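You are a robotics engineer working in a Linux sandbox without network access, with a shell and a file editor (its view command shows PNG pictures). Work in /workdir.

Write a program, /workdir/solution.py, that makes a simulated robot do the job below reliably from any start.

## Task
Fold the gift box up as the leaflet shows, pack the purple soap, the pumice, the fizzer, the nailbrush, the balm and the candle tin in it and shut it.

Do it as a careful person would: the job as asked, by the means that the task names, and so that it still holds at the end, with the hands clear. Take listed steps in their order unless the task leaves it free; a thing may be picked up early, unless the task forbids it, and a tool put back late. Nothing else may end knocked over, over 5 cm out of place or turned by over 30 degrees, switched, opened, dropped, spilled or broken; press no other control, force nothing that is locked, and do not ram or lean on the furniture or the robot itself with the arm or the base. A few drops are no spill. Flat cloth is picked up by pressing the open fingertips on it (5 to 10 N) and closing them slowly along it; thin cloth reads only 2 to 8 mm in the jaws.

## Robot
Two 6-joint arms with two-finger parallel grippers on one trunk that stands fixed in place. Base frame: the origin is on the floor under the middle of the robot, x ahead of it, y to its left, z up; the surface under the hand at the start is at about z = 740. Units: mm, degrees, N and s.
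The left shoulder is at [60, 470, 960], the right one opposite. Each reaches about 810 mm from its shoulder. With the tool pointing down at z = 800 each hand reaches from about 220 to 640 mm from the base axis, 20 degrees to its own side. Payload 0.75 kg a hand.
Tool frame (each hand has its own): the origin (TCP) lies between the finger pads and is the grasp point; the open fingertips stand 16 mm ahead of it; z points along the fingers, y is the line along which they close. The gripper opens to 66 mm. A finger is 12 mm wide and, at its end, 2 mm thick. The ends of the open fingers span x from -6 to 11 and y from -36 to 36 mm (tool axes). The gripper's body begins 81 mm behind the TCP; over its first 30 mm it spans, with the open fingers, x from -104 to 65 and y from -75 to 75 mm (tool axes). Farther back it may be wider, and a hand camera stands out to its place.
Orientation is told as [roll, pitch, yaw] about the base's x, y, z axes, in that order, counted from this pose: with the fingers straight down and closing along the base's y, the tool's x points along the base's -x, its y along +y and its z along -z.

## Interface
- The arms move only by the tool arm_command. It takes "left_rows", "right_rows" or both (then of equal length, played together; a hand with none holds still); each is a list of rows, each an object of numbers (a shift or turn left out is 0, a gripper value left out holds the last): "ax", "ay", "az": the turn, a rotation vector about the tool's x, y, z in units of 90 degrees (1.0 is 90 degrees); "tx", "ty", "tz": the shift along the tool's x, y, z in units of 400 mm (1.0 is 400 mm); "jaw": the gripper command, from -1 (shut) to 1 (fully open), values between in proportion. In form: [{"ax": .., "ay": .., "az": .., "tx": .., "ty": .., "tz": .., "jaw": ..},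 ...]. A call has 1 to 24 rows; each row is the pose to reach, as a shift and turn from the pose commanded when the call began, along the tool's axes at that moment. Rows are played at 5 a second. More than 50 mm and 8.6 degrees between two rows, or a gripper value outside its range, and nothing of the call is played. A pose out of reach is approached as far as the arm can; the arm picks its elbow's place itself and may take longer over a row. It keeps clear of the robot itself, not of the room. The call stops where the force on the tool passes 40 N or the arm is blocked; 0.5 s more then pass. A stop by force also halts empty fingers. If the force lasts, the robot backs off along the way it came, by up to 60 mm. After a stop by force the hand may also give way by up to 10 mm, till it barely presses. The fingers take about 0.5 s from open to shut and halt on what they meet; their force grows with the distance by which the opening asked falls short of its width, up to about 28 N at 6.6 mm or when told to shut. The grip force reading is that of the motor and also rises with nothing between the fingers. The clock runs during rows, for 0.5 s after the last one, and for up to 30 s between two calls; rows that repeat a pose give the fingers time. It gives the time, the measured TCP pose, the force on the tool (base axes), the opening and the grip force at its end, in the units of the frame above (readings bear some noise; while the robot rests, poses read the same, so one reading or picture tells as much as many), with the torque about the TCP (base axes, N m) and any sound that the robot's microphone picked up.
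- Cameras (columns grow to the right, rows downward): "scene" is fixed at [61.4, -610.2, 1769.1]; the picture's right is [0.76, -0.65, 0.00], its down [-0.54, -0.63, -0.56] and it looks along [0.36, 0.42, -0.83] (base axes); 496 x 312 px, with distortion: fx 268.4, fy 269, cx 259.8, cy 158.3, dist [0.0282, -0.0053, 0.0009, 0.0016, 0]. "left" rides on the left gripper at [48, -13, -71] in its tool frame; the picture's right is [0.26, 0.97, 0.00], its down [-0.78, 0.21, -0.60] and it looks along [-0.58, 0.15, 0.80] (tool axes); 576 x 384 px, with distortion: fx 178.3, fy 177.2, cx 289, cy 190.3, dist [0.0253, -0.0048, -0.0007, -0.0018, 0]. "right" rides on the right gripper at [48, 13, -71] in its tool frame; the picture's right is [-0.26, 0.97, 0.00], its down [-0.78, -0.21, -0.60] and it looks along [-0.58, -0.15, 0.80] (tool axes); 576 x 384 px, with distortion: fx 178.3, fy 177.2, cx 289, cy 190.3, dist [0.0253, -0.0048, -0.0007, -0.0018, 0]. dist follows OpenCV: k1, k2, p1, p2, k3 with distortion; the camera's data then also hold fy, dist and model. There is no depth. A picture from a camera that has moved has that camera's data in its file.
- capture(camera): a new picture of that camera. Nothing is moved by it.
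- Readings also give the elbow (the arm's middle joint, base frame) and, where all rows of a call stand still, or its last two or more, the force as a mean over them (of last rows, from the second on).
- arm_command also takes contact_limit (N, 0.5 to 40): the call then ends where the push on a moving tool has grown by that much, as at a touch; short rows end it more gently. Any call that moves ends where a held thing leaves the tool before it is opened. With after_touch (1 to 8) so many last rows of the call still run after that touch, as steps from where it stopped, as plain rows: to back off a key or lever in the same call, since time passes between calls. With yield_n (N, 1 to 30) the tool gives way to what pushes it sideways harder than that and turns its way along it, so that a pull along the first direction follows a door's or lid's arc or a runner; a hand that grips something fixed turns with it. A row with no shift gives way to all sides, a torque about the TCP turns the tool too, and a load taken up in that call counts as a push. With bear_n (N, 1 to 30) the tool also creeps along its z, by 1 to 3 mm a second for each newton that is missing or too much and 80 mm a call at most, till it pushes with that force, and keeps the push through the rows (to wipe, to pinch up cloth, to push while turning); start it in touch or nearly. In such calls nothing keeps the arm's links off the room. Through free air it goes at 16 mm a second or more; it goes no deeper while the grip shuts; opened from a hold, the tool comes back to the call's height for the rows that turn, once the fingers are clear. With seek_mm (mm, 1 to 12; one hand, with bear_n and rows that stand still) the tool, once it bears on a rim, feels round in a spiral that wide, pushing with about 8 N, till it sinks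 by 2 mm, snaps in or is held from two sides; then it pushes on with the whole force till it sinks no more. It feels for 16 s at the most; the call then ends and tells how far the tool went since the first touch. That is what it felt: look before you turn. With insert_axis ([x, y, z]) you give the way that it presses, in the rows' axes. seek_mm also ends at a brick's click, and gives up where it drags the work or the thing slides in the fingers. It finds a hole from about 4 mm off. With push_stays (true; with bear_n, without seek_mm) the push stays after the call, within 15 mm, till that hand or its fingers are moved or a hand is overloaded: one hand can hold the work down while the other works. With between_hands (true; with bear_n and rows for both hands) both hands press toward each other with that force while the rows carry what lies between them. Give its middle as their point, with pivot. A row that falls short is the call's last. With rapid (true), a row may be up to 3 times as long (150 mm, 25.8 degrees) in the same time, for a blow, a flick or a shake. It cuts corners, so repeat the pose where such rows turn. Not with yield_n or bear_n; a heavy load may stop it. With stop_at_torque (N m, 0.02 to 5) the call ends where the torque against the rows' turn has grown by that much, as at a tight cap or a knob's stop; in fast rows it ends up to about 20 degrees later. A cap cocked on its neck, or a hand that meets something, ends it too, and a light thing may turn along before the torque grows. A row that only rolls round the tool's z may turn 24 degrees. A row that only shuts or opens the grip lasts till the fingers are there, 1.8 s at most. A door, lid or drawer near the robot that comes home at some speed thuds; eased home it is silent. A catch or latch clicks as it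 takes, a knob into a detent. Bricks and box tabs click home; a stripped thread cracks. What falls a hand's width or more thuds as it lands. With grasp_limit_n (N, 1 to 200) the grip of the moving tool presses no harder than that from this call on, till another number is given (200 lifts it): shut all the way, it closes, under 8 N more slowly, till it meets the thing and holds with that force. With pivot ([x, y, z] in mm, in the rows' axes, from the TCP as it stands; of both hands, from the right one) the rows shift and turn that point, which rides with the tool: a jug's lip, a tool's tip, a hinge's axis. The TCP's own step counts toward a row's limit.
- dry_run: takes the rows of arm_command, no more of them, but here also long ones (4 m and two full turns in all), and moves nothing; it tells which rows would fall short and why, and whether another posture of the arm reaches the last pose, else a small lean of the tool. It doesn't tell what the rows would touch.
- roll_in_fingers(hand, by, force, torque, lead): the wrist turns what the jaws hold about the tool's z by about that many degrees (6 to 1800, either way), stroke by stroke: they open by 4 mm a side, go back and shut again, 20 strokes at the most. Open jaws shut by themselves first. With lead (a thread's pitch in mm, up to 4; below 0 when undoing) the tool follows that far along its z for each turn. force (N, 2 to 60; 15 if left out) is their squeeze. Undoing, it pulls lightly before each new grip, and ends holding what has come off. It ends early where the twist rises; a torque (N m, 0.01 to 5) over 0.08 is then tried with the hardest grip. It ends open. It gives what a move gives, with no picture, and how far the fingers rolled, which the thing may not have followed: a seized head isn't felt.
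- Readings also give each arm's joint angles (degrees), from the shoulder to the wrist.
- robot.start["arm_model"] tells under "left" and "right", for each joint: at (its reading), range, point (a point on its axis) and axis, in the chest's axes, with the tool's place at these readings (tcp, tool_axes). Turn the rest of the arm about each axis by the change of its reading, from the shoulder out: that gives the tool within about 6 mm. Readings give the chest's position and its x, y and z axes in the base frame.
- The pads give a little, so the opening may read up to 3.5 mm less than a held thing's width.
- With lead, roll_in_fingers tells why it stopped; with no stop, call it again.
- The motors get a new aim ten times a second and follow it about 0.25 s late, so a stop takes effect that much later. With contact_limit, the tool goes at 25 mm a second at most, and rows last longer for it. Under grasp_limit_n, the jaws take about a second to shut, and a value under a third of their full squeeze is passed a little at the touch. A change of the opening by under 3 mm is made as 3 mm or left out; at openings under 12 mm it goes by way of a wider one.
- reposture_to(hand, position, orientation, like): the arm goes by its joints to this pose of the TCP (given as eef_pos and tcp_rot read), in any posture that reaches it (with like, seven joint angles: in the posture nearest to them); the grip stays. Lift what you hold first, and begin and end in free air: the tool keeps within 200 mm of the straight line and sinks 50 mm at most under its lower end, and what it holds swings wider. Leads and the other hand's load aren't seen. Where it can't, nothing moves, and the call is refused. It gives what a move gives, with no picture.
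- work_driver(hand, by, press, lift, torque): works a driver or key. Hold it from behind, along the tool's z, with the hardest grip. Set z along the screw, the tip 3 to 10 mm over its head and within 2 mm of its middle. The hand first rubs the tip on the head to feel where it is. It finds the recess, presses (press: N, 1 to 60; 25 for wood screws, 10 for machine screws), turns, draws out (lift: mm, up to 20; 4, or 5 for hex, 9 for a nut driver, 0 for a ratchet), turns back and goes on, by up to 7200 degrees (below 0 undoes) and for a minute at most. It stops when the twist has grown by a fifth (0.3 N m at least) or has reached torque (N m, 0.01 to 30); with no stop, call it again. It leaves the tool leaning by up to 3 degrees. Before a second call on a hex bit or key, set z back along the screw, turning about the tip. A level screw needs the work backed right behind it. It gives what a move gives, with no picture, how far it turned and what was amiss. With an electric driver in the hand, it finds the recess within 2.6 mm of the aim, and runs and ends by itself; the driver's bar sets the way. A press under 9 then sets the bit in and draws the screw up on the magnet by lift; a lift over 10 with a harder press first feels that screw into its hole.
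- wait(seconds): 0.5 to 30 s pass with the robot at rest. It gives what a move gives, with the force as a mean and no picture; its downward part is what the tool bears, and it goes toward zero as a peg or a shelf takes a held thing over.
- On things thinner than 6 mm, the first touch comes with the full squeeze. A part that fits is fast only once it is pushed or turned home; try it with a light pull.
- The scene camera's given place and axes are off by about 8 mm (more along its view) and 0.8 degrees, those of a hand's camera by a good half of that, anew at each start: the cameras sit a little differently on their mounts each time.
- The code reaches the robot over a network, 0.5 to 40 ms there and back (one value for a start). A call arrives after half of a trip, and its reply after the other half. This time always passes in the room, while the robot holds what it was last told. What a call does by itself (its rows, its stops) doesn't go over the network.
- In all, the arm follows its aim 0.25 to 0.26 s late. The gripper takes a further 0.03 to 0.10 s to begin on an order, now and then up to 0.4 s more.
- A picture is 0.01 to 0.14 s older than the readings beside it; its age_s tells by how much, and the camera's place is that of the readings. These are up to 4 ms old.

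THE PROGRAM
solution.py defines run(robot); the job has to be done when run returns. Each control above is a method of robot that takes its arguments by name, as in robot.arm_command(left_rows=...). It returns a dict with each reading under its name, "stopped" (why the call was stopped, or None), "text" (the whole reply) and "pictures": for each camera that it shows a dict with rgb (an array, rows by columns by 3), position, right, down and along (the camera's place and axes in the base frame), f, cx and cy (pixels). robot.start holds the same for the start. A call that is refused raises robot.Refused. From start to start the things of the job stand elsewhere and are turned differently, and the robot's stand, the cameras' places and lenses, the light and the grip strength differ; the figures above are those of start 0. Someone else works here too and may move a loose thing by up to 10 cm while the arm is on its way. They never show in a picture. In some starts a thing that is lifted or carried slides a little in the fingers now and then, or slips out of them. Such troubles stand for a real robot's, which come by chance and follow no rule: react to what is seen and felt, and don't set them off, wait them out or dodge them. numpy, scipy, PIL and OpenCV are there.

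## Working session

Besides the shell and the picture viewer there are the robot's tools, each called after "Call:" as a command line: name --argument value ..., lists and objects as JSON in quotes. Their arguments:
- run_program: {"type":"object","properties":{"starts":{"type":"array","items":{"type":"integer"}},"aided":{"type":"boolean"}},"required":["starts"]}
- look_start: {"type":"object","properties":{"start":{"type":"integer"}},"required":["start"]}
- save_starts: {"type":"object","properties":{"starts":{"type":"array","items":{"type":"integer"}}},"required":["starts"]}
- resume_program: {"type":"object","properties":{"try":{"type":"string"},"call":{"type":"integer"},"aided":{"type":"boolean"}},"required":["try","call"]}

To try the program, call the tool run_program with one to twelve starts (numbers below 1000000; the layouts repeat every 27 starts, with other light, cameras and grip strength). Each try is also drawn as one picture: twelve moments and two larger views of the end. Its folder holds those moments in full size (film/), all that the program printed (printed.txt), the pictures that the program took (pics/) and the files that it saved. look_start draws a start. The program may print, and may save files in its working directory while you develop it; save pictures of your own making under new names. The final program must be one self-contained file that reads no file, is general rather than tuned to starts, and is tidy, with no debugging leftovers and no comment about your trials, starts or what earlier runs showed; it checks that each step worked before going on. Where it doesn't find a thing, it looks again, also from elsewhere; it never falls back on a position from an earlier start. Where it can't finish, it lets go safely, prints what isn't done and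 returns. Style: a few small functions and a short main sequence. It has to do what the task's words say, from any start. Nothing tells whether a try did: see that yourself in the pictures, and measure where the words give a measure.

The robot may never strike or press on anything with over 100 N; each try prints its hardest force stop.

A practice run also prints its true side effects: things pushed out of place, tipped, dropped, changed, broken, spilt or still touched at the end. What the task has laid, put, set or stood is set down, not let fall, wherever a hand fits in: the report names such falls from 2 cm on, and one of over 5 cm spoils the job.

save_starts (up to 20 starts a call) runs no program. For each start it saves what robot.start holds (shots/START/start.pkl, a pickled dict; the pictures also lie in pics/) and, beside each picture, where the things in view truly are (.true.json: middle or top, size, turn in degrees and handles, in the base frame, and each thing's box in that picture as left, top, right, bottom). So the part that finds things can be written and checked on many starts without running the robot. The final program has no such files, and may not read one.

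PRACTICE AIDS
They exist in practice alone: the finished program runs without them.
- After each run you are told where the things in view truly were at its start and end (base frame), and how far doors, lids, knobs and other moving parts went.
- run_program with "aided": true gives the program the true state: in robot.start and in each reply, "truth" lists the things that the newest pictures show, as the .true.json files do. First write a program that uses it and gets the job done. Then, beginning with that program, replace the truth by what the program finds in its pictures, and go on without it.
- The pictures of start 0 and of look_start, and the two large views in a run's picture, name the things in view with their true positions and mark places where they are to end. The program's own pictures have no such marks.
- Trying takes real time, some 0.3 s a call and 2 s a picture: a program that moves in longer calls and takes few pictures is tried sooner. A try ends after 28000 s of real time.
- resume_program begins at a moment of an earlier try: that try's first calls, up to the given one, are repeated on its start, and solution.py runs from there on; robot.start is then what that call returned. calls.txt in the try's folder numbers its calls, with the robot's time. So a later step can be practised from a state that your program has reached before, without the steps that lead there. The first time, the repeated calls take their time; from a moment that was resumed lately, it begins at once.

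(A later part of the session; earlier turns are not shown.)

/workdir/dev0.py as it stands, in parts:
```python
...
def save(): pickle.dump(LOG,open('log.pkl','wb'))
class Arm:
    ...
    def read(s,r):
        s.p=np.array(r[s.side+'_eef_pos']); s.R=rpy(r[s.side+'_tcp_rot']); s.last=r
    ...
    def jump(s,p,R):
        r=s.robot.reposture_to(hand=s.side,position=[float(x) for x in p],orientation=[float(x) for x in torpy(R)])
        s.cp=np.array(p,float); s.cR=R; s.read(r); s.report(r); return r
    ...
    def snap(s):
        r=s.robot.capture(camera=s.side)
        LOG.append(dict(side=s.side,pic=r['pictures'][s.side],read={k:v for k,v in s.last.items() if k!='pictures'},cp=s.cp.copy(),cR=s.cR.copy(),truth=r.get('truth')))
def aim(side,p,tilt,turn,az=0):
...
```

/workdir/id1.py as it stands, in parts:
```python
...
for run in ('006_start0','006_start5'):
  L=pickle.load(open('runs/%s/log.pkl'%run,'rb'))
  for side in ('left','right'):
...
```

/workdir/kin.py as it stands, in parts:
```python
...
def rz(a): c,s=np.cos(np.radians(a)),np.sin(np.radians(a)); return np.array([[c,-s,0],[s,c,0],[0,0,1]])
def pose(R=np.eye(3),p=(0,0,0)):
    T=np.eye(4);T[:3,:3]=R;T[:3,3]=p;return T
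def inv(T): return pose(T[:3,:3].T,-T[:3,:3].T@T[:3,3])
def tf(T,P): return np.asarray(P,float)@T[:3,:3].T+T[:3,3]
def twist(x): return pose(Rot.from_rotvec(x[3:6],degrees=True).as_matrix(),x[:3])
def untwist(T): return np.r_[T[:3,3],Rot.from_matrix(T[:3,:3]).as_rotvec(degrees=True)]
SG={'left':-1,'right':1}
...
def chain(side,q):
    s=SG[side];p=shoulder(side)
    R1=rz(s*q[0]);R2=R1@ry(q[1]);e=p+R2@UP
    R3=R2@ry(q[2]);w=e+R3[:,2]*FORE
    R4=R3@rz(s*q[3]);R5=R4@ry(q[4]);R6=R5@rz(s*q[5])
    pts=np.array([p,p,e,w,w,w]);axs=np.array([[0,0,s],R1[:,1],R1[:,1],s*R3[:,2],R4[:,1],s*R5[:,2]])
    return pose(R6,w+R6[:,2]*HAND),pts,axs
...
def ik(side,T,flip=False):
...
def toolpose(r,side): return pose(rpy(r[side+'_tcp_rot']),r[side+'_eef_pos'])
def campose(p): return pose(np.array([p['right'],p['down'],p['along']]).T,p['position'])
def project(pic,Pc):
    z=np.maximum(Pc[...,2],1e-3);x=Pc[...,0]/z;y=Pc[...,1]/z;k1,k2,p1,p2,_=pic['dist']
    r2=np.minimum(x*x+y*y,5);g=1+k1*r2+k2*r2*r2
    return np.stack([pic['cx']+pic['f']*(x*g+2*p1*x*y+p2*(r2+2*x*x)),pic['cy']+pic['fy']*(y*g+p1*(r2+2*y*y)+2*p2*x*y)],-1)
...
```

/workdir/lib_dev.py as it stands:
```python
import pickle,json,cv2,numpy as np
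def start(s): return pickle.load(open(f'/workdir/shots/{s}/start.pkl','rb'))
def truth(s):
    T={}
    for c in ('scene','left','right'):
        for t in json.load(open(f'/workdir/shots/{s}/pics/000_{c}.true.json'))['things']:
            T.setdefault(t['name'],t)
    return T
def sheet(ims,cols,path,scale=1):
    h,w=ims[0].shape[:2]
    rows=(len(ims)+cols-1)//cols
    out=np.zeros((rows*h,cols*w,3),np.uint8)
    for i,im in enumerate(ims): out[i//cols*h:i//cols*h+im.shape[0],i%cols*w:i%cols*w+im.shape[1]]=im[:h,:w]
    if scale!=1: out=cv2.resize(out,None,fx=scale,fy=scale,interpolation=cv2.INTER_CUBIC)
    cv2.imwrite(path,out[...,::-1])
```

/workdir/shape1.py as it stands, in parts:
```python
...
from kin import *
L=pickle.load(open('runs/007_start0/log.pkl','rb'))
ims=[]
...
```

View /workdir/v/a.png

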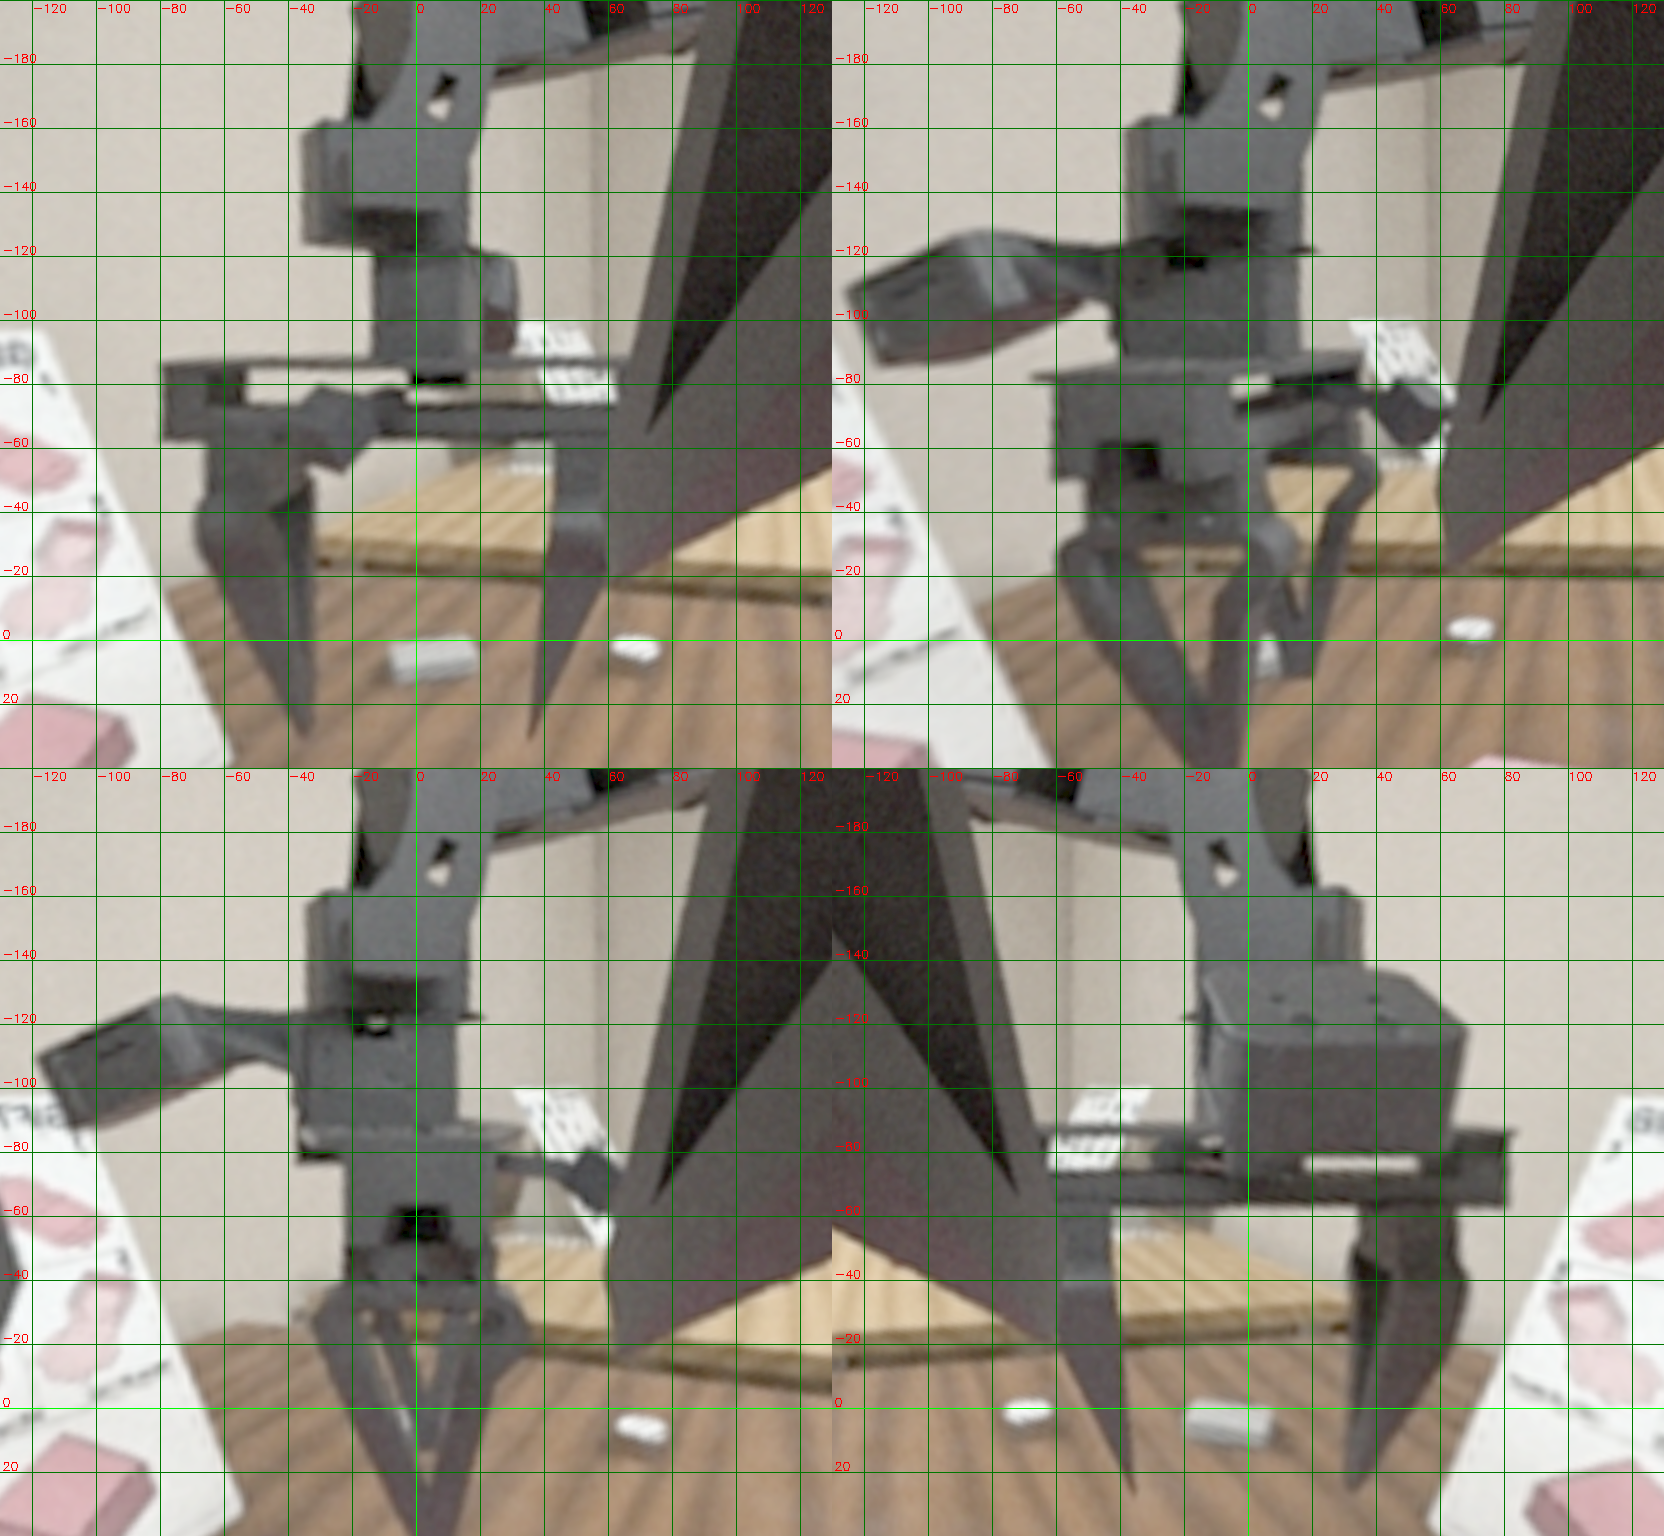

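View /workdir/v/b.png

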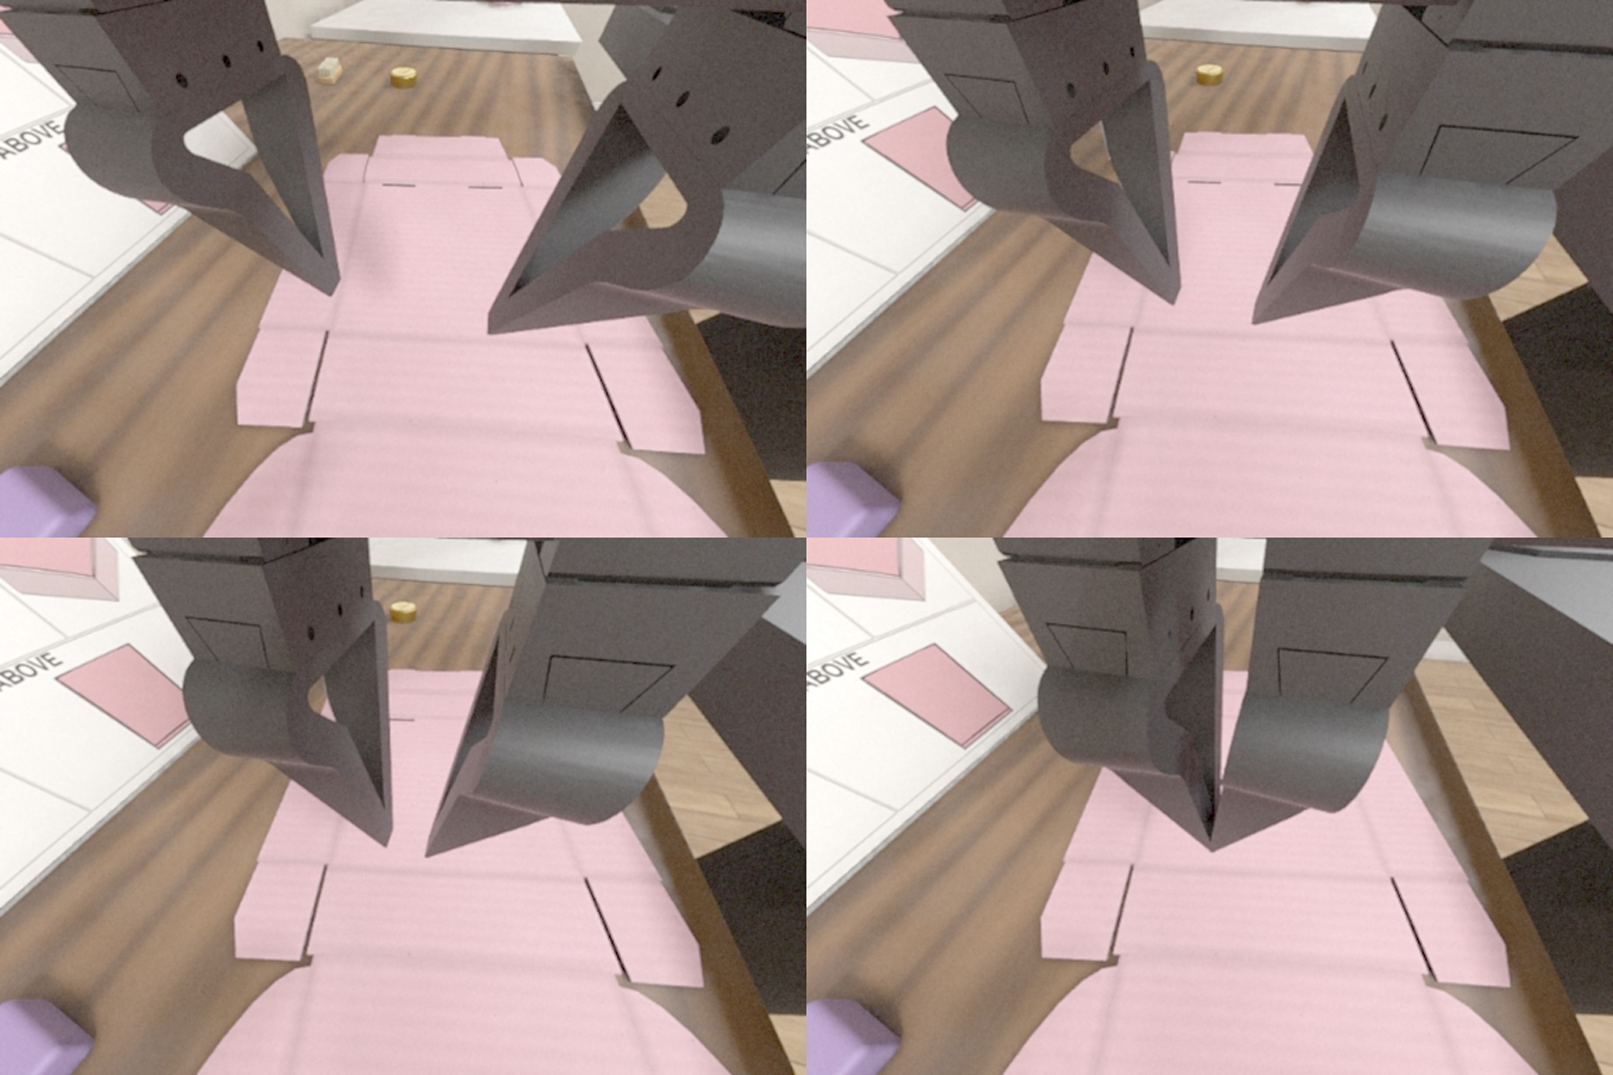

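```bash
cd /workdir; cat > shape2.py <<'E'
from lib_dev import *
from kin import *
from scipy.optimize import least_squares
from scipy.ndimage import map_coordinates
np.set_printoptions(precision=2,suppress=True,linewidth=170)
L=pickle.load(open('runs/007_start0/log.pkl','rb'))
def nominal(side):
    Ms=[inv(toolpose(d,side))@campose(d['pictures'][side]) for d in map(start,range(29))]
    return pose(Rot.from_matrix([m[:3,:3] for m in Ms]).mean().as_matrix(),np.mean([m[:3,3] for m in Ms],0)),np.std([untwist(inv(Ms[0])@m) for m in Ms],0)
M={}
for s in ('left','right'): M[s],sd=nominal(s);print(s,M[s][:3],sd)
print(np.std([[start(s)['pictures']['left'][k] for k in('f','cx','cy')] for s in range(29)],0))
def fp(P,sg,w): return P*[1,sg,1]+[0,sg*w/2,0]
pic=L[17]['pic'];un=lambda x,y,ox=0,oy=0:(575-((x-ox)/1.4),383-((y-oy)/1.4))
obs=[(0,1,66,un(332,296)),(1,1,66,un(340,277)),(3,1,66,un(303,75)),(0,-1,66,un(489,334)),(1,-1,66,un(488,314)),(3,-1,66,un(606,100))]
obs+=[(i,1,16,un(*p,0,537.6)) for i,p in enumerate([(387,847),(392,828),(272,757),(386,620)])]+[(i,-1,16,un(*p,0,537.6)) for i,p in enumerate([(426,857),(428,838),(552,817),(497,620)])]
P0=np.array([(7,.5,16),(-2,.5,16),(21,16,-22),(-28,7,-40.)])
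r=least_squares(lambda x:np.r_[np.concatenate([project(pic,tf(inv(pose(p=x[12:])@M['left']),fp(x[:12].reshape(4,3)[i],sg,w)))-p for i,sg,w,p in obs]),x[12:]*[3,.1,3],(x[:12]-P0.ravel())*.05],np.r_[P0.ravel(),0,0,0])
print(r.x[:12].reshape(4,3),r.x[12:],r.fun[:28].round(0));P=r.x[:12].reshape(4,3)
views=[(0,e['cam'],e['pic'],e['read'][e['cam']+'_width']) for e in L[17:]]+[(s,c,start(s)['pictures'][c],66) for s in range(1,29) for c in('left','right')]
keys=sorted({v[:2] for v in views});X={k:np.zeros(6) for k in keys}
SEG=[(0,2,np.linspace(.08,.8,16)),(1,3,np.linspace(.05,.8,20)),(0,1,np.linspace(.3,.7,4))]
def pts(P,w,Mx,pic):
    o=[];N=[]
    for sg in (1,-1):
        Q=fp(P,sg,w);c=project(pic,tf(inv(Mx),Q.mean(0)))
        for a,b,t in SEG:
            p=project(pic,tf(inv(Mx),Q[a]+np.outer(t,Q[b]-Q[a])));d=p[-1]-p[0];n=np.array([d[1],-d[0]])/np.linalg.norm(d);n*=np.sign(n@(p[len(p)//2]-c))
            o.append(p);N.append(np.tile(n,(len(p),1)))
    return np.concatenate(o),np.concatenate(N)
def mount(c,x): return pose(p=x[:3])@M[c]@twist(np.r_[0,0,0,x[3:]])
for reach in (20,14,8,5,3,3):
    obs=[]
    for s,c,pic,w in views:
        if w<10: continue
        p,n=pts(P,w,mount(c,X[s,c]),pic);t=np.arange(-reach-2,reach+2.1,.5);Q=p[:,None]+n[:,None]*t[None,:,None]
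        f=cv2.GaussianBlur(pic['rgb'].astype(np.float32),(0,0),.7);pr=map_coordinates(f[...,0],[Q[...,1],Q[...,0]],order=1)
        d=(pr[:,6:-2]-pr[:,2:-6])*(pr[:,:-8]<70);k=d.argmax(1);i=np.arange(len(k));ok=(d[i,k]>12)&(k>0)&(k<d.shape[1]-1)
        k=np.clip(k,1,d.shape[1]-2);a,b,cc=d[i,k-1],d[i,k],d[i,k+1];tg=p+n*(t[4+k]+np.clip(.25*(a-cc)/(a-2*b+cc-1e-9),-.5,.5))[:,None]
        obs.append((s,c,pic,w,tg,n,ok))
    for it in range(3):
        nP=12;H=np.zeros((12+6*len(keys),)*2);g=np.zeros(len(H));rs=[]
        for s,c,pic,w,tg,n,ok in obs:
            res=lambda z:np.sum((pts(P+z[:12].reshape(4,3),w,mount(c,X[s,c]+z[12:]),pic)[0]-tg)*n,1)[ok]
            r=res(np.zeros(18));J=np.array([(res(e*1e-3)-r)*1e3 for e in np.eye(18)]).T;wt=1/(1+(r/(reach/5))**2)*3/reach;rs.append(np.median(abs(r)))
            ix=np.r_[0:12,12+6*keys.index((s,c))+np.arange(6)];H[np.ix_(ix,ix)]+=J.T@(J*wt[:,None]);g[ix]+=J.T@(wt*r)
        pw=np.r_[np.full(12,.02),np.tile(1/np.array([4,4,4,.4,.4,.4])**2,len(keys))];pw[[8,11]]=100
        dz=-np.linalg.solve(H+np.diag(pw),g+pw*np.r_[np.zeros(12),np.concatenate([X[k] for k in keys])])
        P=P+dz[:12].reshape(4,3)
        for i,k in enumerate(keys): X[k]=X[k]+dz[12+6*i:18+6*i]
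    print(reach,np.median(rs),P.round(1).tolist())
A=np.array([X[k] for k in keys]);print(A.mean(0),A.std(0));print([(k,X[k].round(1)) for k in keys if k[0] in(0,23)]);print(np.std([M[k[1]][:3,:3].T@X[k][:3] for k in keys],0))
E
python3 shape2.py
```

```text
left [[  0.26  -0.78  -0.58  48.14]
 [  0.97   0.21   0.15 -12.77]
 [ -0.    -0.6    0.8  -71.  ]] [0.39 0.52 0.31 0.06 0.06 0.05]
right [[ -0.26  -0.78  -0.58  47.97]
 [  0.97  -0.21  -0.15  12.75]
 [  0.    -0.6    0.8  -70.86]] [0.63 0.53 0.71 0.05 0.06 0.05]
[0. 0. 0.]
[[  1.3    0.78  24.86]
 [ -6.78   0.01  22.37]
 [ 10.96  25.01 -27.92]
 [-30.46   6.41 -46.99]] [ 0.01  2.62 -0.  ] [ 0. -0.  0. -1. -0.  2.  1.  0. -0.  1. -0.  1.  1.  0. -0. -0.  0. -2. -1.  2. -0.  0. -0.  1. -0.  2.  0. -5.]
20 0.21394259724886872 [[7.8, 0.4, 19.4], [-2.3, 0.3, 14.5], [16.8, 21.9, -27.9], [-24.7, 6.4, -47.0]]
14 0.14858511586019024 [[8.5, 0.5, 17.8], [-1.5, 0.2, 17.2], [17.2, 21.8, -27.9], [-24.5, 6.5, -47.0]]
8 0.13753103942013492 [[8.4, 0.6, 18.1], [-1.7, 0.2, 17.2], [17.3, 21.8, -27.9], [-24.7, 6.5, -47.0]]
5 0.1210352703330553 [[8.4, 0.6, 18.2], [-1.7, 0.3, 17.3], [17.4, 21.7, -27.9], [-24.7, 6.5, -47.0]]
3 0.1122632699551286 [[8.4, 0.7, 18.3], [-1.7, 0.3, 17.3], [17.4, 21.7, -27.9], [-24.7, 6.5, -47.0]]
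3 0.11038299353313558 [[8.4, 0.7, 18.2], [-1.7, 0.3, 17.2], [17.4, 21.6, -27.9], [-24.7, 6.5, -47.0]]
[-0.    0.73 -0.    0.    0.07  0.02] [3.54 2.5  4.63 0.16 0.17 0.26]
[((0, 'left'), array([ 6.3,  2.2, -6.3,  0.1,  0.1,  0.1])), ((0, 'right'), array([ 6.4,  0. , -2.7, -0. ,  0.5,  0.5])), ((23, 'left'), array([ 4.5,  0.4,  0.5,  0.4, -0. , -0.2])), ((23, 'right'), array([ 1. ,  1.5, -6.9, -0.2,  0.2,  0.1]))]
[2.41 2.58 5.28]
```

```bash
cd /workdir; cat > ex.py <<'E'
from mot import *
np.set_printoptions(precision=1,suppress=True,linewidth=170)
def setup0(robot):
    g=Rig(robot);L,R=g.arm['left'],g.arm['right']
    L.off=np.array([.2,.2,-.6,-.6,-.1,-2]);L.flex=np.array([0,0,.2,-.3,-.2,0]);R.off=np.array([-1.5,-.1,-.9,4.2,-.4,-1.8]);R.flex=np.array([0,0,.5,-.3,.1,0])
    return g,L,R
def tip(sg=0,w=66,x=3.4): return np.array([x,sg*(w/2+.5),16])
def at(B,p,R,t): return B@pose(R,np.array(p,float)-R@t)
def ori(az,tilt,lean=0,roll=0): return rz(az)@rx(lean)@ry(-tilt)@R0@rz(roll)
def show(g,tag,B=None,tips={}):
    t=g.truth;b=t.get('gift box',{})
    s='%d %s box %s %s %s '%(g.calls,tag,b.get('centre'),b.get('yaw'),b.get('tilt') or '')+' '.join('%s=%.0f'%(''.join(w[0] for w in k.split()),v['now']) for k,v in t.items() if abs(v.get('now',0))>.6)
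    for k,p in tips.items(): a=g.arm[k];s+=' | %s %s F%s'%(k[0],tf(inv(B)@a.now(),p),a.force.round(0))
    print(s)
def arc(sg,th,r=51.2,out=1.5,hinge=86.5):
    c,s=np.cos(np.radians(th)),np.sin(np.radians(th))
    return sg*(hinge+r*c+out*s),1.5+r*s-out*c
E
cat > solution.py <<'E'
import sys; sys.path.insert(0,'/workdir')
from ex import *
def run(robot):
    g,L,R=setup0(robot);B=pose(rz(12),[390,13,740])
    RL=ori(-70,35);RR=ori(90,25,10)
    tl=tip();tr=tip(1,66,8.4)
    g.jump('left',at(B,[0,45,120],RL,tl));g.jump('right',at(B,[-146,-20,100],RR,tr))
    g.play({'left':L.line([at(B,[0,45,20],RL,tl)]),'right':R.line([at(B,[-146,-20,20],RR,tr)])},jaw={'left':0})
    g.snap('right');S=lambda t:show(g,t,B,{'left':tl,'right':tr});S('above')
    for z in (8,4,0,-4,-8):
        g.play({'left':L.line([at(B,[0,45,z],RL,tl)],4),'right':R.line([at(B,[-146,-20,max(z,-2)],RR,tr)],4)});S('z%d'%z)
    g.snap('right')
    for u in (-141,-137,-133):
        g.play({'right':R.line([at(B,[u,-20,-2],RR,tr)],3)});S('u%d'%u)
    for th in (3,6,10,15,20,30):
        u,z=arc(-1,th,47);g.play({'right':R.line([at(B,[u,-20,z],RR,tr)],3)});S('th%d'%th)
    g.snap('right');g.snap('left')
    prev=30
    for top in (60,90,110,130,150):
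        P=lambda th,r=40:at(B,[arc(-1,th,r)[0],-20,arc(-1,th,r)[1]],RR,tr)
        g.play({'right':R.line([P(t) for t in range(prev,top+1,10)],6)});S('to%d'%top)
        g.snap('right')
        prev=max(20,top-80);g.play({'right':R.line([P(t) for t in range(top,prev-1,-10)],8)});S('back')
    g.call('wait',seconds=20);S('wait');g.snap('right');g.snap('left');g.snap('scene')
    g.save()
E
cat > vw.py <<'E'
import sys
from lib_dev import *
L=pickle.load(open('runs/%s/log.pkl'%sys.argv[1],'rb'));ix=eval(sys.argv[2]) if len(sys.argv)>2 else range(len(L));ims=[]
for i in ix:
    e=L[i];im=e['pic']['rgb'];im=cv2.rotate(im,cv2.ROTATE_180) if e['cam']!='scene' else cv2.resize(im,(576,384))
    im=(255*(im/255.)**.8).astype(np.uint8);cv2.putText(im,'%d %s c%d %s'%(i%len(L),e['cam'],e['call'],e['tag']),(5,378),0,.5,(255,255,0),1);ims.append(im)
sheet(ims,int(sys.argv[3]) if len(sys.argv)>3 else 3,'v/a.png',float(sys.argv[4]) if len(sys.argv)>4 else 0.85)
E
```

```text
(no output)
```

Call:
run_program --starts '[0]' --aided true

```text
start 0: the program ran to its end; ended at 75 s after 40 calls; force stops 0; side effects: gift box is still touched; picture: runs/008_start0/film.png
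truly, at the start (base frame, mm): gift box middle [390.0, 13.0, 741.0], turned 12.0 degrees; purple soap middle [550.0, 255.0, 750.0], turned 81.0 degrees; gift box inside top [389.0, 14.0, 743.0], turned 12.0 degrees; pumice middle [572.0, 496.0, 750.0], turned 145.0 degrees; fizzer middle [681.0, -171.0, 749.0], turned 29.0 degrees; nailbrush middle [674.0, -369.0, 751.0], turned 100.0 degrees; balm middle [423.0, 543.0, 749.0], turned 128.0 degrees; candle tin middle [529.0, -372.0, 749.0], turned -107.0 degrees; gift box left back ear middle [256.0, 104.0, 741.0], turned to 0.0 degrees (shut 90.0, open 0.0); gift box back wall middle [365.0, 127.0, 741.0], turned to -0.0 degrees (shut 90.0, open 0.0); gift box left lid wing middle [242.0, 219.0, 741.0], turned to 0.0 degrees (shut 90.0, open 0.0); gift box left side middle [280.0, -11.0, 741.0], turned to 0.0 degrees (shut 90.0, open 0.0); gift box lid middle [342.0, 237.0, 741.0], turned to 0.0 degrees (shut 90.0, open 0.0); gift box right back ear middle [475.0, 150.0, 741.0], turned to 0.0 degrees (shut 90.0, open 0.0); gift box right lid wing middle [441.0, 261.0, 741.0], turned to 0.0 degrees (shut 90.0, open 0.0); gift box lid flap middle [320.0, 342.0, 741.0], turned to 0.0 degrees (shut 90.0, open 0.0)
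truly, at the end (base frame, mm): gift box middle [394.0, 14.0, 741.0], turned 12.0 degrees; purple soap middle [550.0, 255.0, 750.0], turned 81.0 degrees; gift box inside top [393.0, 15.0, 743.0], turned 12.0 degrees; pumice middle [572.0, 496.0, 750.0], turned 145.0 degrees; fizzer middle [681.0, -171.0, 749.0], turned 29.0 degrees; nailbrush middle [674.0, -369.0, 751.0], turned 100.0 degrees; balm middle [423.0, 543.0, 749.0], turned 128.0 degrees; candle tin middle [529.0, -372.0, 749.0], turned -107.0 degrees; gift box left side middle [284.0, -9.0, 742.0], turned to 0.1 degrees (shut 90.0, open 0.0); gift box back wall middle [370.0, 129.0, 742.0], turned to 0.1 degrees (shut 90.0, open 0.0); gift box left front ear middle [308.0, -124.0, 742.0], turned to -0.0 degrees (shut 90.0, open 0.0); gift box right side middle [504.0, 36.0, 742.0], turned to 0.0 degrees (shut 90.0, open 0.0); gift box front wall middle [418.0, -101.0, 741.0], turned to -0.0 degrees (shut 90.0, open 0.0); gift box left back ear middle [261.0, 105.0, 742.0], turned to 0.1 degrees (shut 90.0, open 0.0); gift box right back ear middle [480.0, 151.0, 742.0], turned to 0.1 degrees (shut 90.0, open 0.0); gift box wall top middle [423.0, -129.0, 742.0], turned to -0.0 degrees (shut 90.0, open 0.0)
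truly, parts that move: gift box left back ear turns from 90 (shut) to 0 (open) degrees: 0 at the start, 0 to 0.1 on the way, 0.1 at the end; gift box back wall turns from 90 (shut) to 0 (open) degrees: -0 at the start, -0 to 0.1 on the way, 0.1 at the end; gift box left lid wing turns from 90 (shut) to 0 (open) degrees: 0 at the start, 0 to 0 on the way, 0 at the end; gift box left side turns from 90 (shut) to 0 (open) degrees: 0 at the start, 0 to 0.1 on the way, 0.1 at the end; gift box lid turns from 90 (shut) to 0 (open) degrees: 0 at the start, 0 to 0 on the way, 0 at the end; gift box right back ear turns from 90 (shut) to 0 (open) degrees: 0 at the start, 0 to 0.1 on the way, 0.1 at the end; gift box right lid wing turns from 90 (shut) to 0 (open) degrees: 0 at the start, 0 to 0 on the way, 0 at the end; gift box lid flap turns from 90 (shut) to 0 (open) degrees: 0 at the start, 0 to 0 on the way, 0 at the end
.1   11.2] F[ -8. -14.  23.]
9 z-8 box [392.0, 15.0, 741.0] 12.0   | l [ 2.9 40.2  4.4] F[-8. 11. 20.] | r [-142.6  -16.    11.1] F[ -8. -13.  22.]
11 u-141 box [392.0, 15.0, 741.0] 12.0   | l [ 3.4 39.2  4.5] F[-7.  9. 19.] | r [-140.8  -14.7   11.2] F[ -9. -14.  22.]
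12 u-137 box [392.0, 15.0, 741.0] 12.0   | l [ 3.3 39.4  3.6] F[-8. 10. 18.] | r [-139.2  -13.9   11.3] F[-11. -14.  22.]
13 u-133 box [392.0, 15.0, 741.0] 12.0   | l [ 3.3 39.4  3.7] F[-6.  9. 17.] | r [-137.2  -12.2   11.3] F[-11. -14.  21.]
14 th3 box [392.0, 15.0, 741.0] 12.0   | l [ 3.3 39.4  3.7] F[-6.  8. 17.] | r [-137.7  -12.7   11.4] F[2. 6. 2.]
15 th6 box [392.0, 15.0, 741.0] 12.0   | l [ 3.6 38.8  4.2] F[-6.  7. 17.] | r [-137.4  -13.4   11.5] F[ 2.  5. -0.]
16 th10 box [393.0, 15.0, 741.0] 12.0   | l [ 4.  38.9  4.2] F[-5.  6. 16.] | r [-134.5  -16.4   11.4] F[-0.  2. -3.]
17 th15 box [393.0, 15.0, 741.0] 12.0   | l [ 4.  38.9  4.2] F[-5.  7. 16.] | r [-131.6  -20.3   12.1] F[ 0. -1. -4.]
18 th20 box [393.0, 15.0, 741.0] 12.0   | l [ 4.3 38.3  4.7] F[-6.  7. 14.] | r [-131.2  -20.    16.4] F[-1.  1. -4.]
19 th30 box [393.0, 15.0, 741.0] 12.0   | l [ 4.3 38.3  4.7] F[-5.  7. 15.] | r [-128.5  -20.7   23.9] F[-2. -1. -5.]
22 to60 box [393.0, 14.0, 741.0] 12.0   | l [ 4.1 38.6  3.8] F[-5.  7. 13.] | r [-109.   -20.3   35.2] F[-5. -6.  2.]
24 back box [393.0, 14.0, 741.0] 12.0   | l [ 4.5 38.   4.3] F[-4.  7. 14.] | r [-123.6  -19.5   13.9] F[1. 2. 3.]
25 to90 box [393.0, 14.0, 741.0] 12.0   | l [ 4.4 37.8  4.4] F[-4.  5. 13.] | r [-91.  -20.9  39.7] F[ -8. -11.   2.]
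27 back box [393.0, 14.0, 741.0] 12.0   | l [ 4.5 37.9  4.3] F[-4.  6. 13.] | r [-124.6  -20.3   15.1] F[1. 2. 2.]
28 to110 box [394.0, 14.0, 741.0] 12.0   | l [ 4.6 37.6  3.9] F[-3.  5. 11.] | r [-75.5 -19.3  41.3] F[-6. -7.  2.]
30 back box [394.0, 14.0, 741.0] 12.0   | l [ 4.6 37.6  3.9] F[-4.  6. 13.] | r [-121.6  -18.9   20.4] F[2. 2. 3.]
31 to130 box [394.0, 14.0, 741.0] 12.0   | l [ 4.5 37.5  4. ] F[-3.  4. 10.] | r [-63.  -16.2  39.7] F[-9. -9.  8.]
33 back box [394.0, 14.0, 741.0] 12.0   | l [ 4.7 37.6  3.9] F[-4.  5. 12.] | r [-112.1  -19.6   32.1] F[ 6.  7. -4.]
34 to150 box [394.0, 14.0, 741.0] 12.0   | l [ 5.6 37.2  4.5] F[-2.  2. 10.] | r [-52.9 -12.7  37. ] F[-8. -9. 14.]
36 back box [394.0, 14.0, 741.0] 12.0   | l [ 5.  36.9  4.5] F[-2.  4. 12.] | r [-100.9  -19.2   39.5] F[ 6.  7. -4.]
37 wait box [394.0, 14.0, 741.0] 12.0   | l [ 5.  36.9  4.5] F[-1.  3. 11.] | r [-101.5  -19.    42.4] F[ 2.  3. -2.]
```

```bash
cd /workdir; head -18 runs/008_start0/printed.txt | cut -c1-200; python3 vw.py 008_start0
```

```text
4 above box [390.0, 13.0, 741.0] 12.0   | l [-0.  44.8 21.8] F[-3.  2.  2.] | r [-146.1  -19.6   20.8] F[2. 1. 2.]
5 z8 box [391.0, 14.0, 741.0] 12.0   | l [-0.4 45.2  8.8] F[-1.  3.  3.] | r [-145.5  -18.    11.9] F[-5. -7.  9.]
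6 z4 box [391.0, 15.0, 741.0] 12.0   | l [-0.4 45.4  4.6] F[-2.  4.  4.] | r [-144.   -16.6   11.5] F[-4. -8. 12.]
7 z0 box [392.0, 15.0, 741.0] 12.0   | l [ 0.8 43.5  4.8] F[-4.  5. 11.] | r [-143.2  -16.3   11.3] F[ -7. -12.  19.]
8 z-4 box [392.0, 15.0, 741.0] 12.0   | l [ 2.1 42.   4.3] F[-5.  9. 13.] | r [-142.9  -16.1   11.2] F[ -8. -14.  23.]
9 z-8 box [392.0, 15.0, 741.0] 12.0   | l [ 2.9 40.2  4.4] F[-8. 11. 20.] | r [-142.6  -16.    11.1] F[ -8. -13.  22.]
11 u-141 box [392.0, 15.0, 741.0] 12.0   | l [ 3.4 39.2  4.5] F[-7.  9. 19.] | r [-140.8  -14.7   11.2] F[ -9. -14.  22.]
12 u-137 box [392.0, 15.0, 741.0] 12.0   | l [ 3.3 39.4  3.6] F[-8. 10. 18.] | r [-139.2  -13.9   11.3] F[-11. -14.  22.]
13 u-133 box [392.0, 15.0, 741.0] 12.0   | l [ 3.3 39.4  3.7] F[-6.  9. 17.] | r [-137.2  -12.2   11.3] F[-11. -14.  21.]
14 th3 box [392.0, 15.0, 741.0] 12.0   | l [ 3.3 39.4  3.7] F[-6.  8. 17.] | r [-137.7  -12.7   11.4] F[2. 6. 2.]
15 th6 box [392.0, 15.0, 741.0] 12.0   | l [ 3.6 38.8  4.2] F[-6.  7. 17.] | r [-137.4  -13.4   11.5] F[ 2.  5. -0.]
16 th10 box [393.0, 15.0, 741.0] 12.0   | l [ 4.  38.9  4.2] F[-5.  6. 16.] | r [-134.5  -16.4   11.4] F[-0.  2. -3.]
17 th15 box [393.0, 15.0, 741.0] 12.0   | l [ 4.  38.9  4.2] F[-5.  7. 16.] | r [-131.6  -20.3   12.1] F[ 0. -1. -4.]
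18 th20 box [393.0, 15.0, 741.0] 12.0   | l [ 4.3 38.3  4.7] F[-6.  7. 14.] | r [-131.2  -20.    16.4] F[-1.  1. -4.]
19 th30 box [393.0, 15.0, 741.0] 12.0   | l [ 4.3 38.3  4.7] F[-5.  7. 15.] | r [-128.5  -20.7   23.9] F[-2. -1. -5.]
22 to60 box [393.0, 14.0, 741.0] 12.0   | l [ 4.1 38.6  3.8] F[-5.  7. 13.] | r [-109.   -20.3   35.2] F[-5. -6.  2.]
24 back box [393.0, 14.0, 741.0] 12.0   | l [ 4.5 38.   4.3] F[-4.  7. 14.] | r [-123.6  -19.5   13.9] F[1. 2. 3.]
25 to90 box [393.0, 14.0, 741.0] 12.0   | l [ 4.4 37.8  4.4] F[-4.  5. 13.] | r [-91.  -20.9  39.7] F[ -8. -11.   2.]
```

View /workdir/v/a.png

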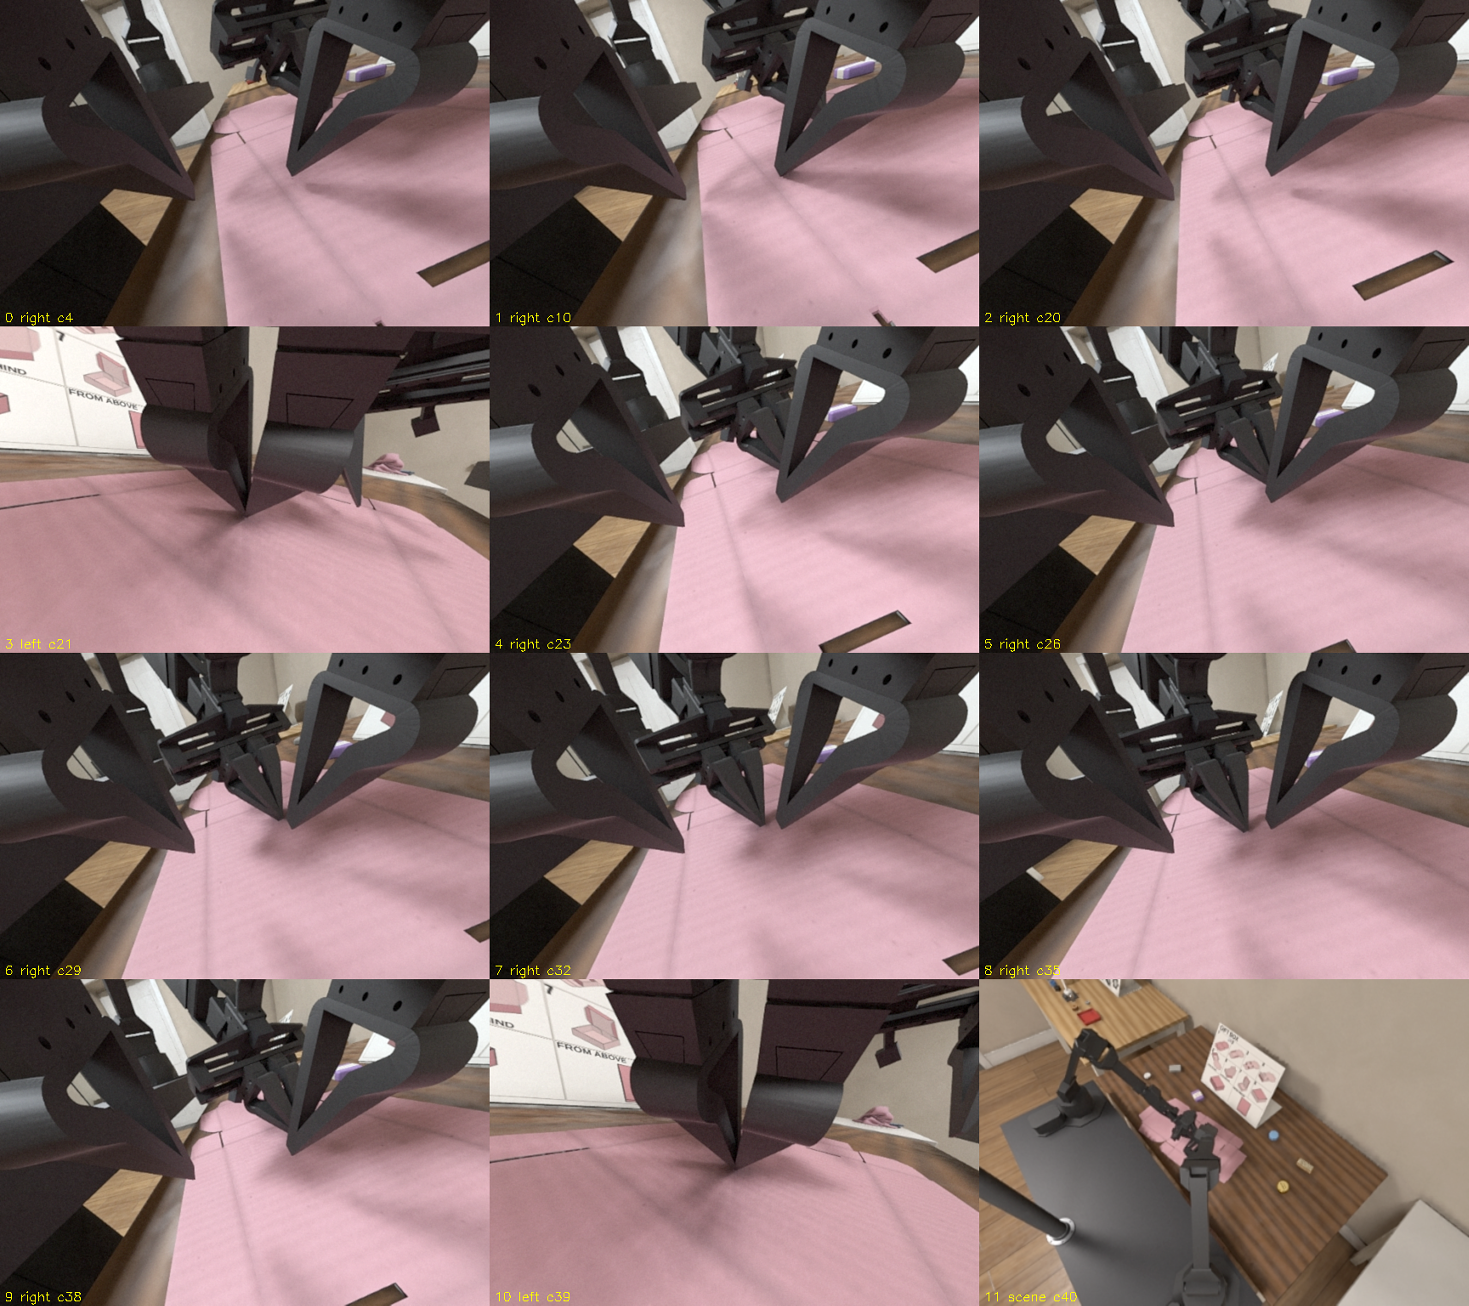

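```bash
cd /workdir; cat > geo.py <<'E'
from kin import *
from scipy.spatial import cKDTree
def hexa(a,b,n=5):
    """surface points of the solid between two rectangles (x0,x1,y0,y1,z)"""
    P=[];L=max(2,int(abs(a[4]-b[4])/n)+1)
    for k,f in enumerate(np.linspace(0,1,L)):
        x0,x1,y0,y1,z=np.array(a)*(1-f)+np.array(b)*f
        X,Y=np.meshgrid(np.linspace(x0,x1,max(2,int((x1-x0)/n)+2)),np.linspace(y0,y1,max(2,int((y1-y0)/n)+2)))
        m=np.ones(X.shape,bool)
        if 0<k<L-1: m[1:-1,1:-1]=False
        P.append(np.c_[X[m],Y[m],np.full(m.sum(),z)])
    return np.concatenate(P)
FING=np.concatenate([hexa((-1.7,8.4,0,1.5,16),(-26,27,6,25,-38),3),hexa((-26,27,6,25,-38),(-24,24,8,26,-52)),hexa((-20,20,8,27,-52),(-20,20,9,28,-74))])
BODY=np.concatenate([hexa((-22,22,-75,75,-74),(-22,22,-75,75,-94),7),hexa((-33,33,-75,75,-94),(-33,33,-75,75,-99),7),hexa((-38,16,-18,18,-99),(-38,16,-18,18,-135),7),hexa((-104,-90,-23,23,-97),(-113,-45,-23,23,-120),7),hexa((-113,-38,-23,23,-120),(-85,-38,-23,23,-140),7),hexa((-32,32,-32,32,-135),(-30,30,-30,30,-225),10)])
def handpts(side,w,part='all'):
    F=np.r_[FING+[0,w/2,0],(FING+[0,w/2,0])*[1,-1,1]];y=13*SG[side]
    Bd=np.r_[BODY,hexa((36,64,y-12,y+12,-66),(22,64,y-12,y+12,-92),7)]
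    return {'all':np.r_[F,Bd],'fingers':F,'body':Bd}[part]
def armpts(side,T,w):
    q=ik(side,T);_,p,_=chain(side,q);ring=np.array([[np.cos(a),np.sin(a)] for a in np.linspace(0,6.28,10)])*28
    d=p[3]-p[2];e=np.cross(d,[0,0,1]);e/=np.linalg.norm(e);f=np.cross(d,e)/300
    return np.r_[tf(T,handpts(side,w)),np.concatenate([p[2]+d*t+ring@[e,f] for t in np.linspace(0,1,25)])]
def gap(TL,wl,TR,wr): return cKDTree(armpts('left',TL,wl)).query(armpts('right',TR,wr))[0].min()
def lowest(side,T,w): return tf(T,handpts(side,w,'body'))[:,2].min()-740
E
python3 - <<'E'
s=open('mot.py').read()
s=s.replace("            for a in s.arm.values(): a.read(r)\n","            for a in s.arm.values(): a.read(r);s.trace.append((s.calls,a.side,a.cmd,a.aim,a.q,a.force,r[a.side+'_torque']))\n").replace("s.calls=0;","s.calls=0;s.trace=[];")
s=s.replace("def save(s): pickle.dump(s.log,open('log.pkl','wb'))","def save(s): pickle.dump(s.log,open('log.pkl','wb'));pickle.dump(s.trace,open('trace.pkl','wb'))")
open('mot.py','w').write(s)
s=open('solution.py').read()
s=s.replace("RL=ori(-70,35);RR=ori(90,25,10)","RL=ori(-80,42);RR=ori(90,32,-8)").replace("[0,45,","[0,50,").replace(",-20,",",-30,").replace("(8,4,0,-4,-8)","(8,4,0,-4)")
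open('solution.py','w').write(s)
E
python3 -c "
from ex import *;from geo import *
B=pose(rz(12),[390,13,740]);RL=ori(-80,42);RR=ori(90,32,-8);TL=at(B,[0,50,3],RL,tip(0,0,8.4));print(lowest('left',TL,0),ik('left',TL))
for th in (0,90,150):
    u,z=arc(-1,th,40);T=at(B,[u,-30,z],RR,tip(1,66,8.4));print(gap(TL,0,T,66),lowest('right',T,66),tf(inv(B)@T,tip(-1,66,8.4)),ik('right',T))
"; sed -i 's/tl=tip();/tl=tip(0,0,8.4);/' solution.py
```

```text
26.734213975593775 [  46.3   37.1  110.9  118.3   16.3 -135.7]
78.10822581790276 40.86938306259219 [-60.2 -30.    9.3] [  53.3   35.6  107.3   63.7   20.9 -108.6]
54.63507201060486 82.36938306259219 [-21.7 -30.   50.8] [ 49.9  33.5  99.7  46.7  28.3 -92.7]
38.30100605555588 63.66842116826888 [ 13.7 -30.   32.1] [ 47.2  39.8  91.7  45.3  30.9 -93.1]
```

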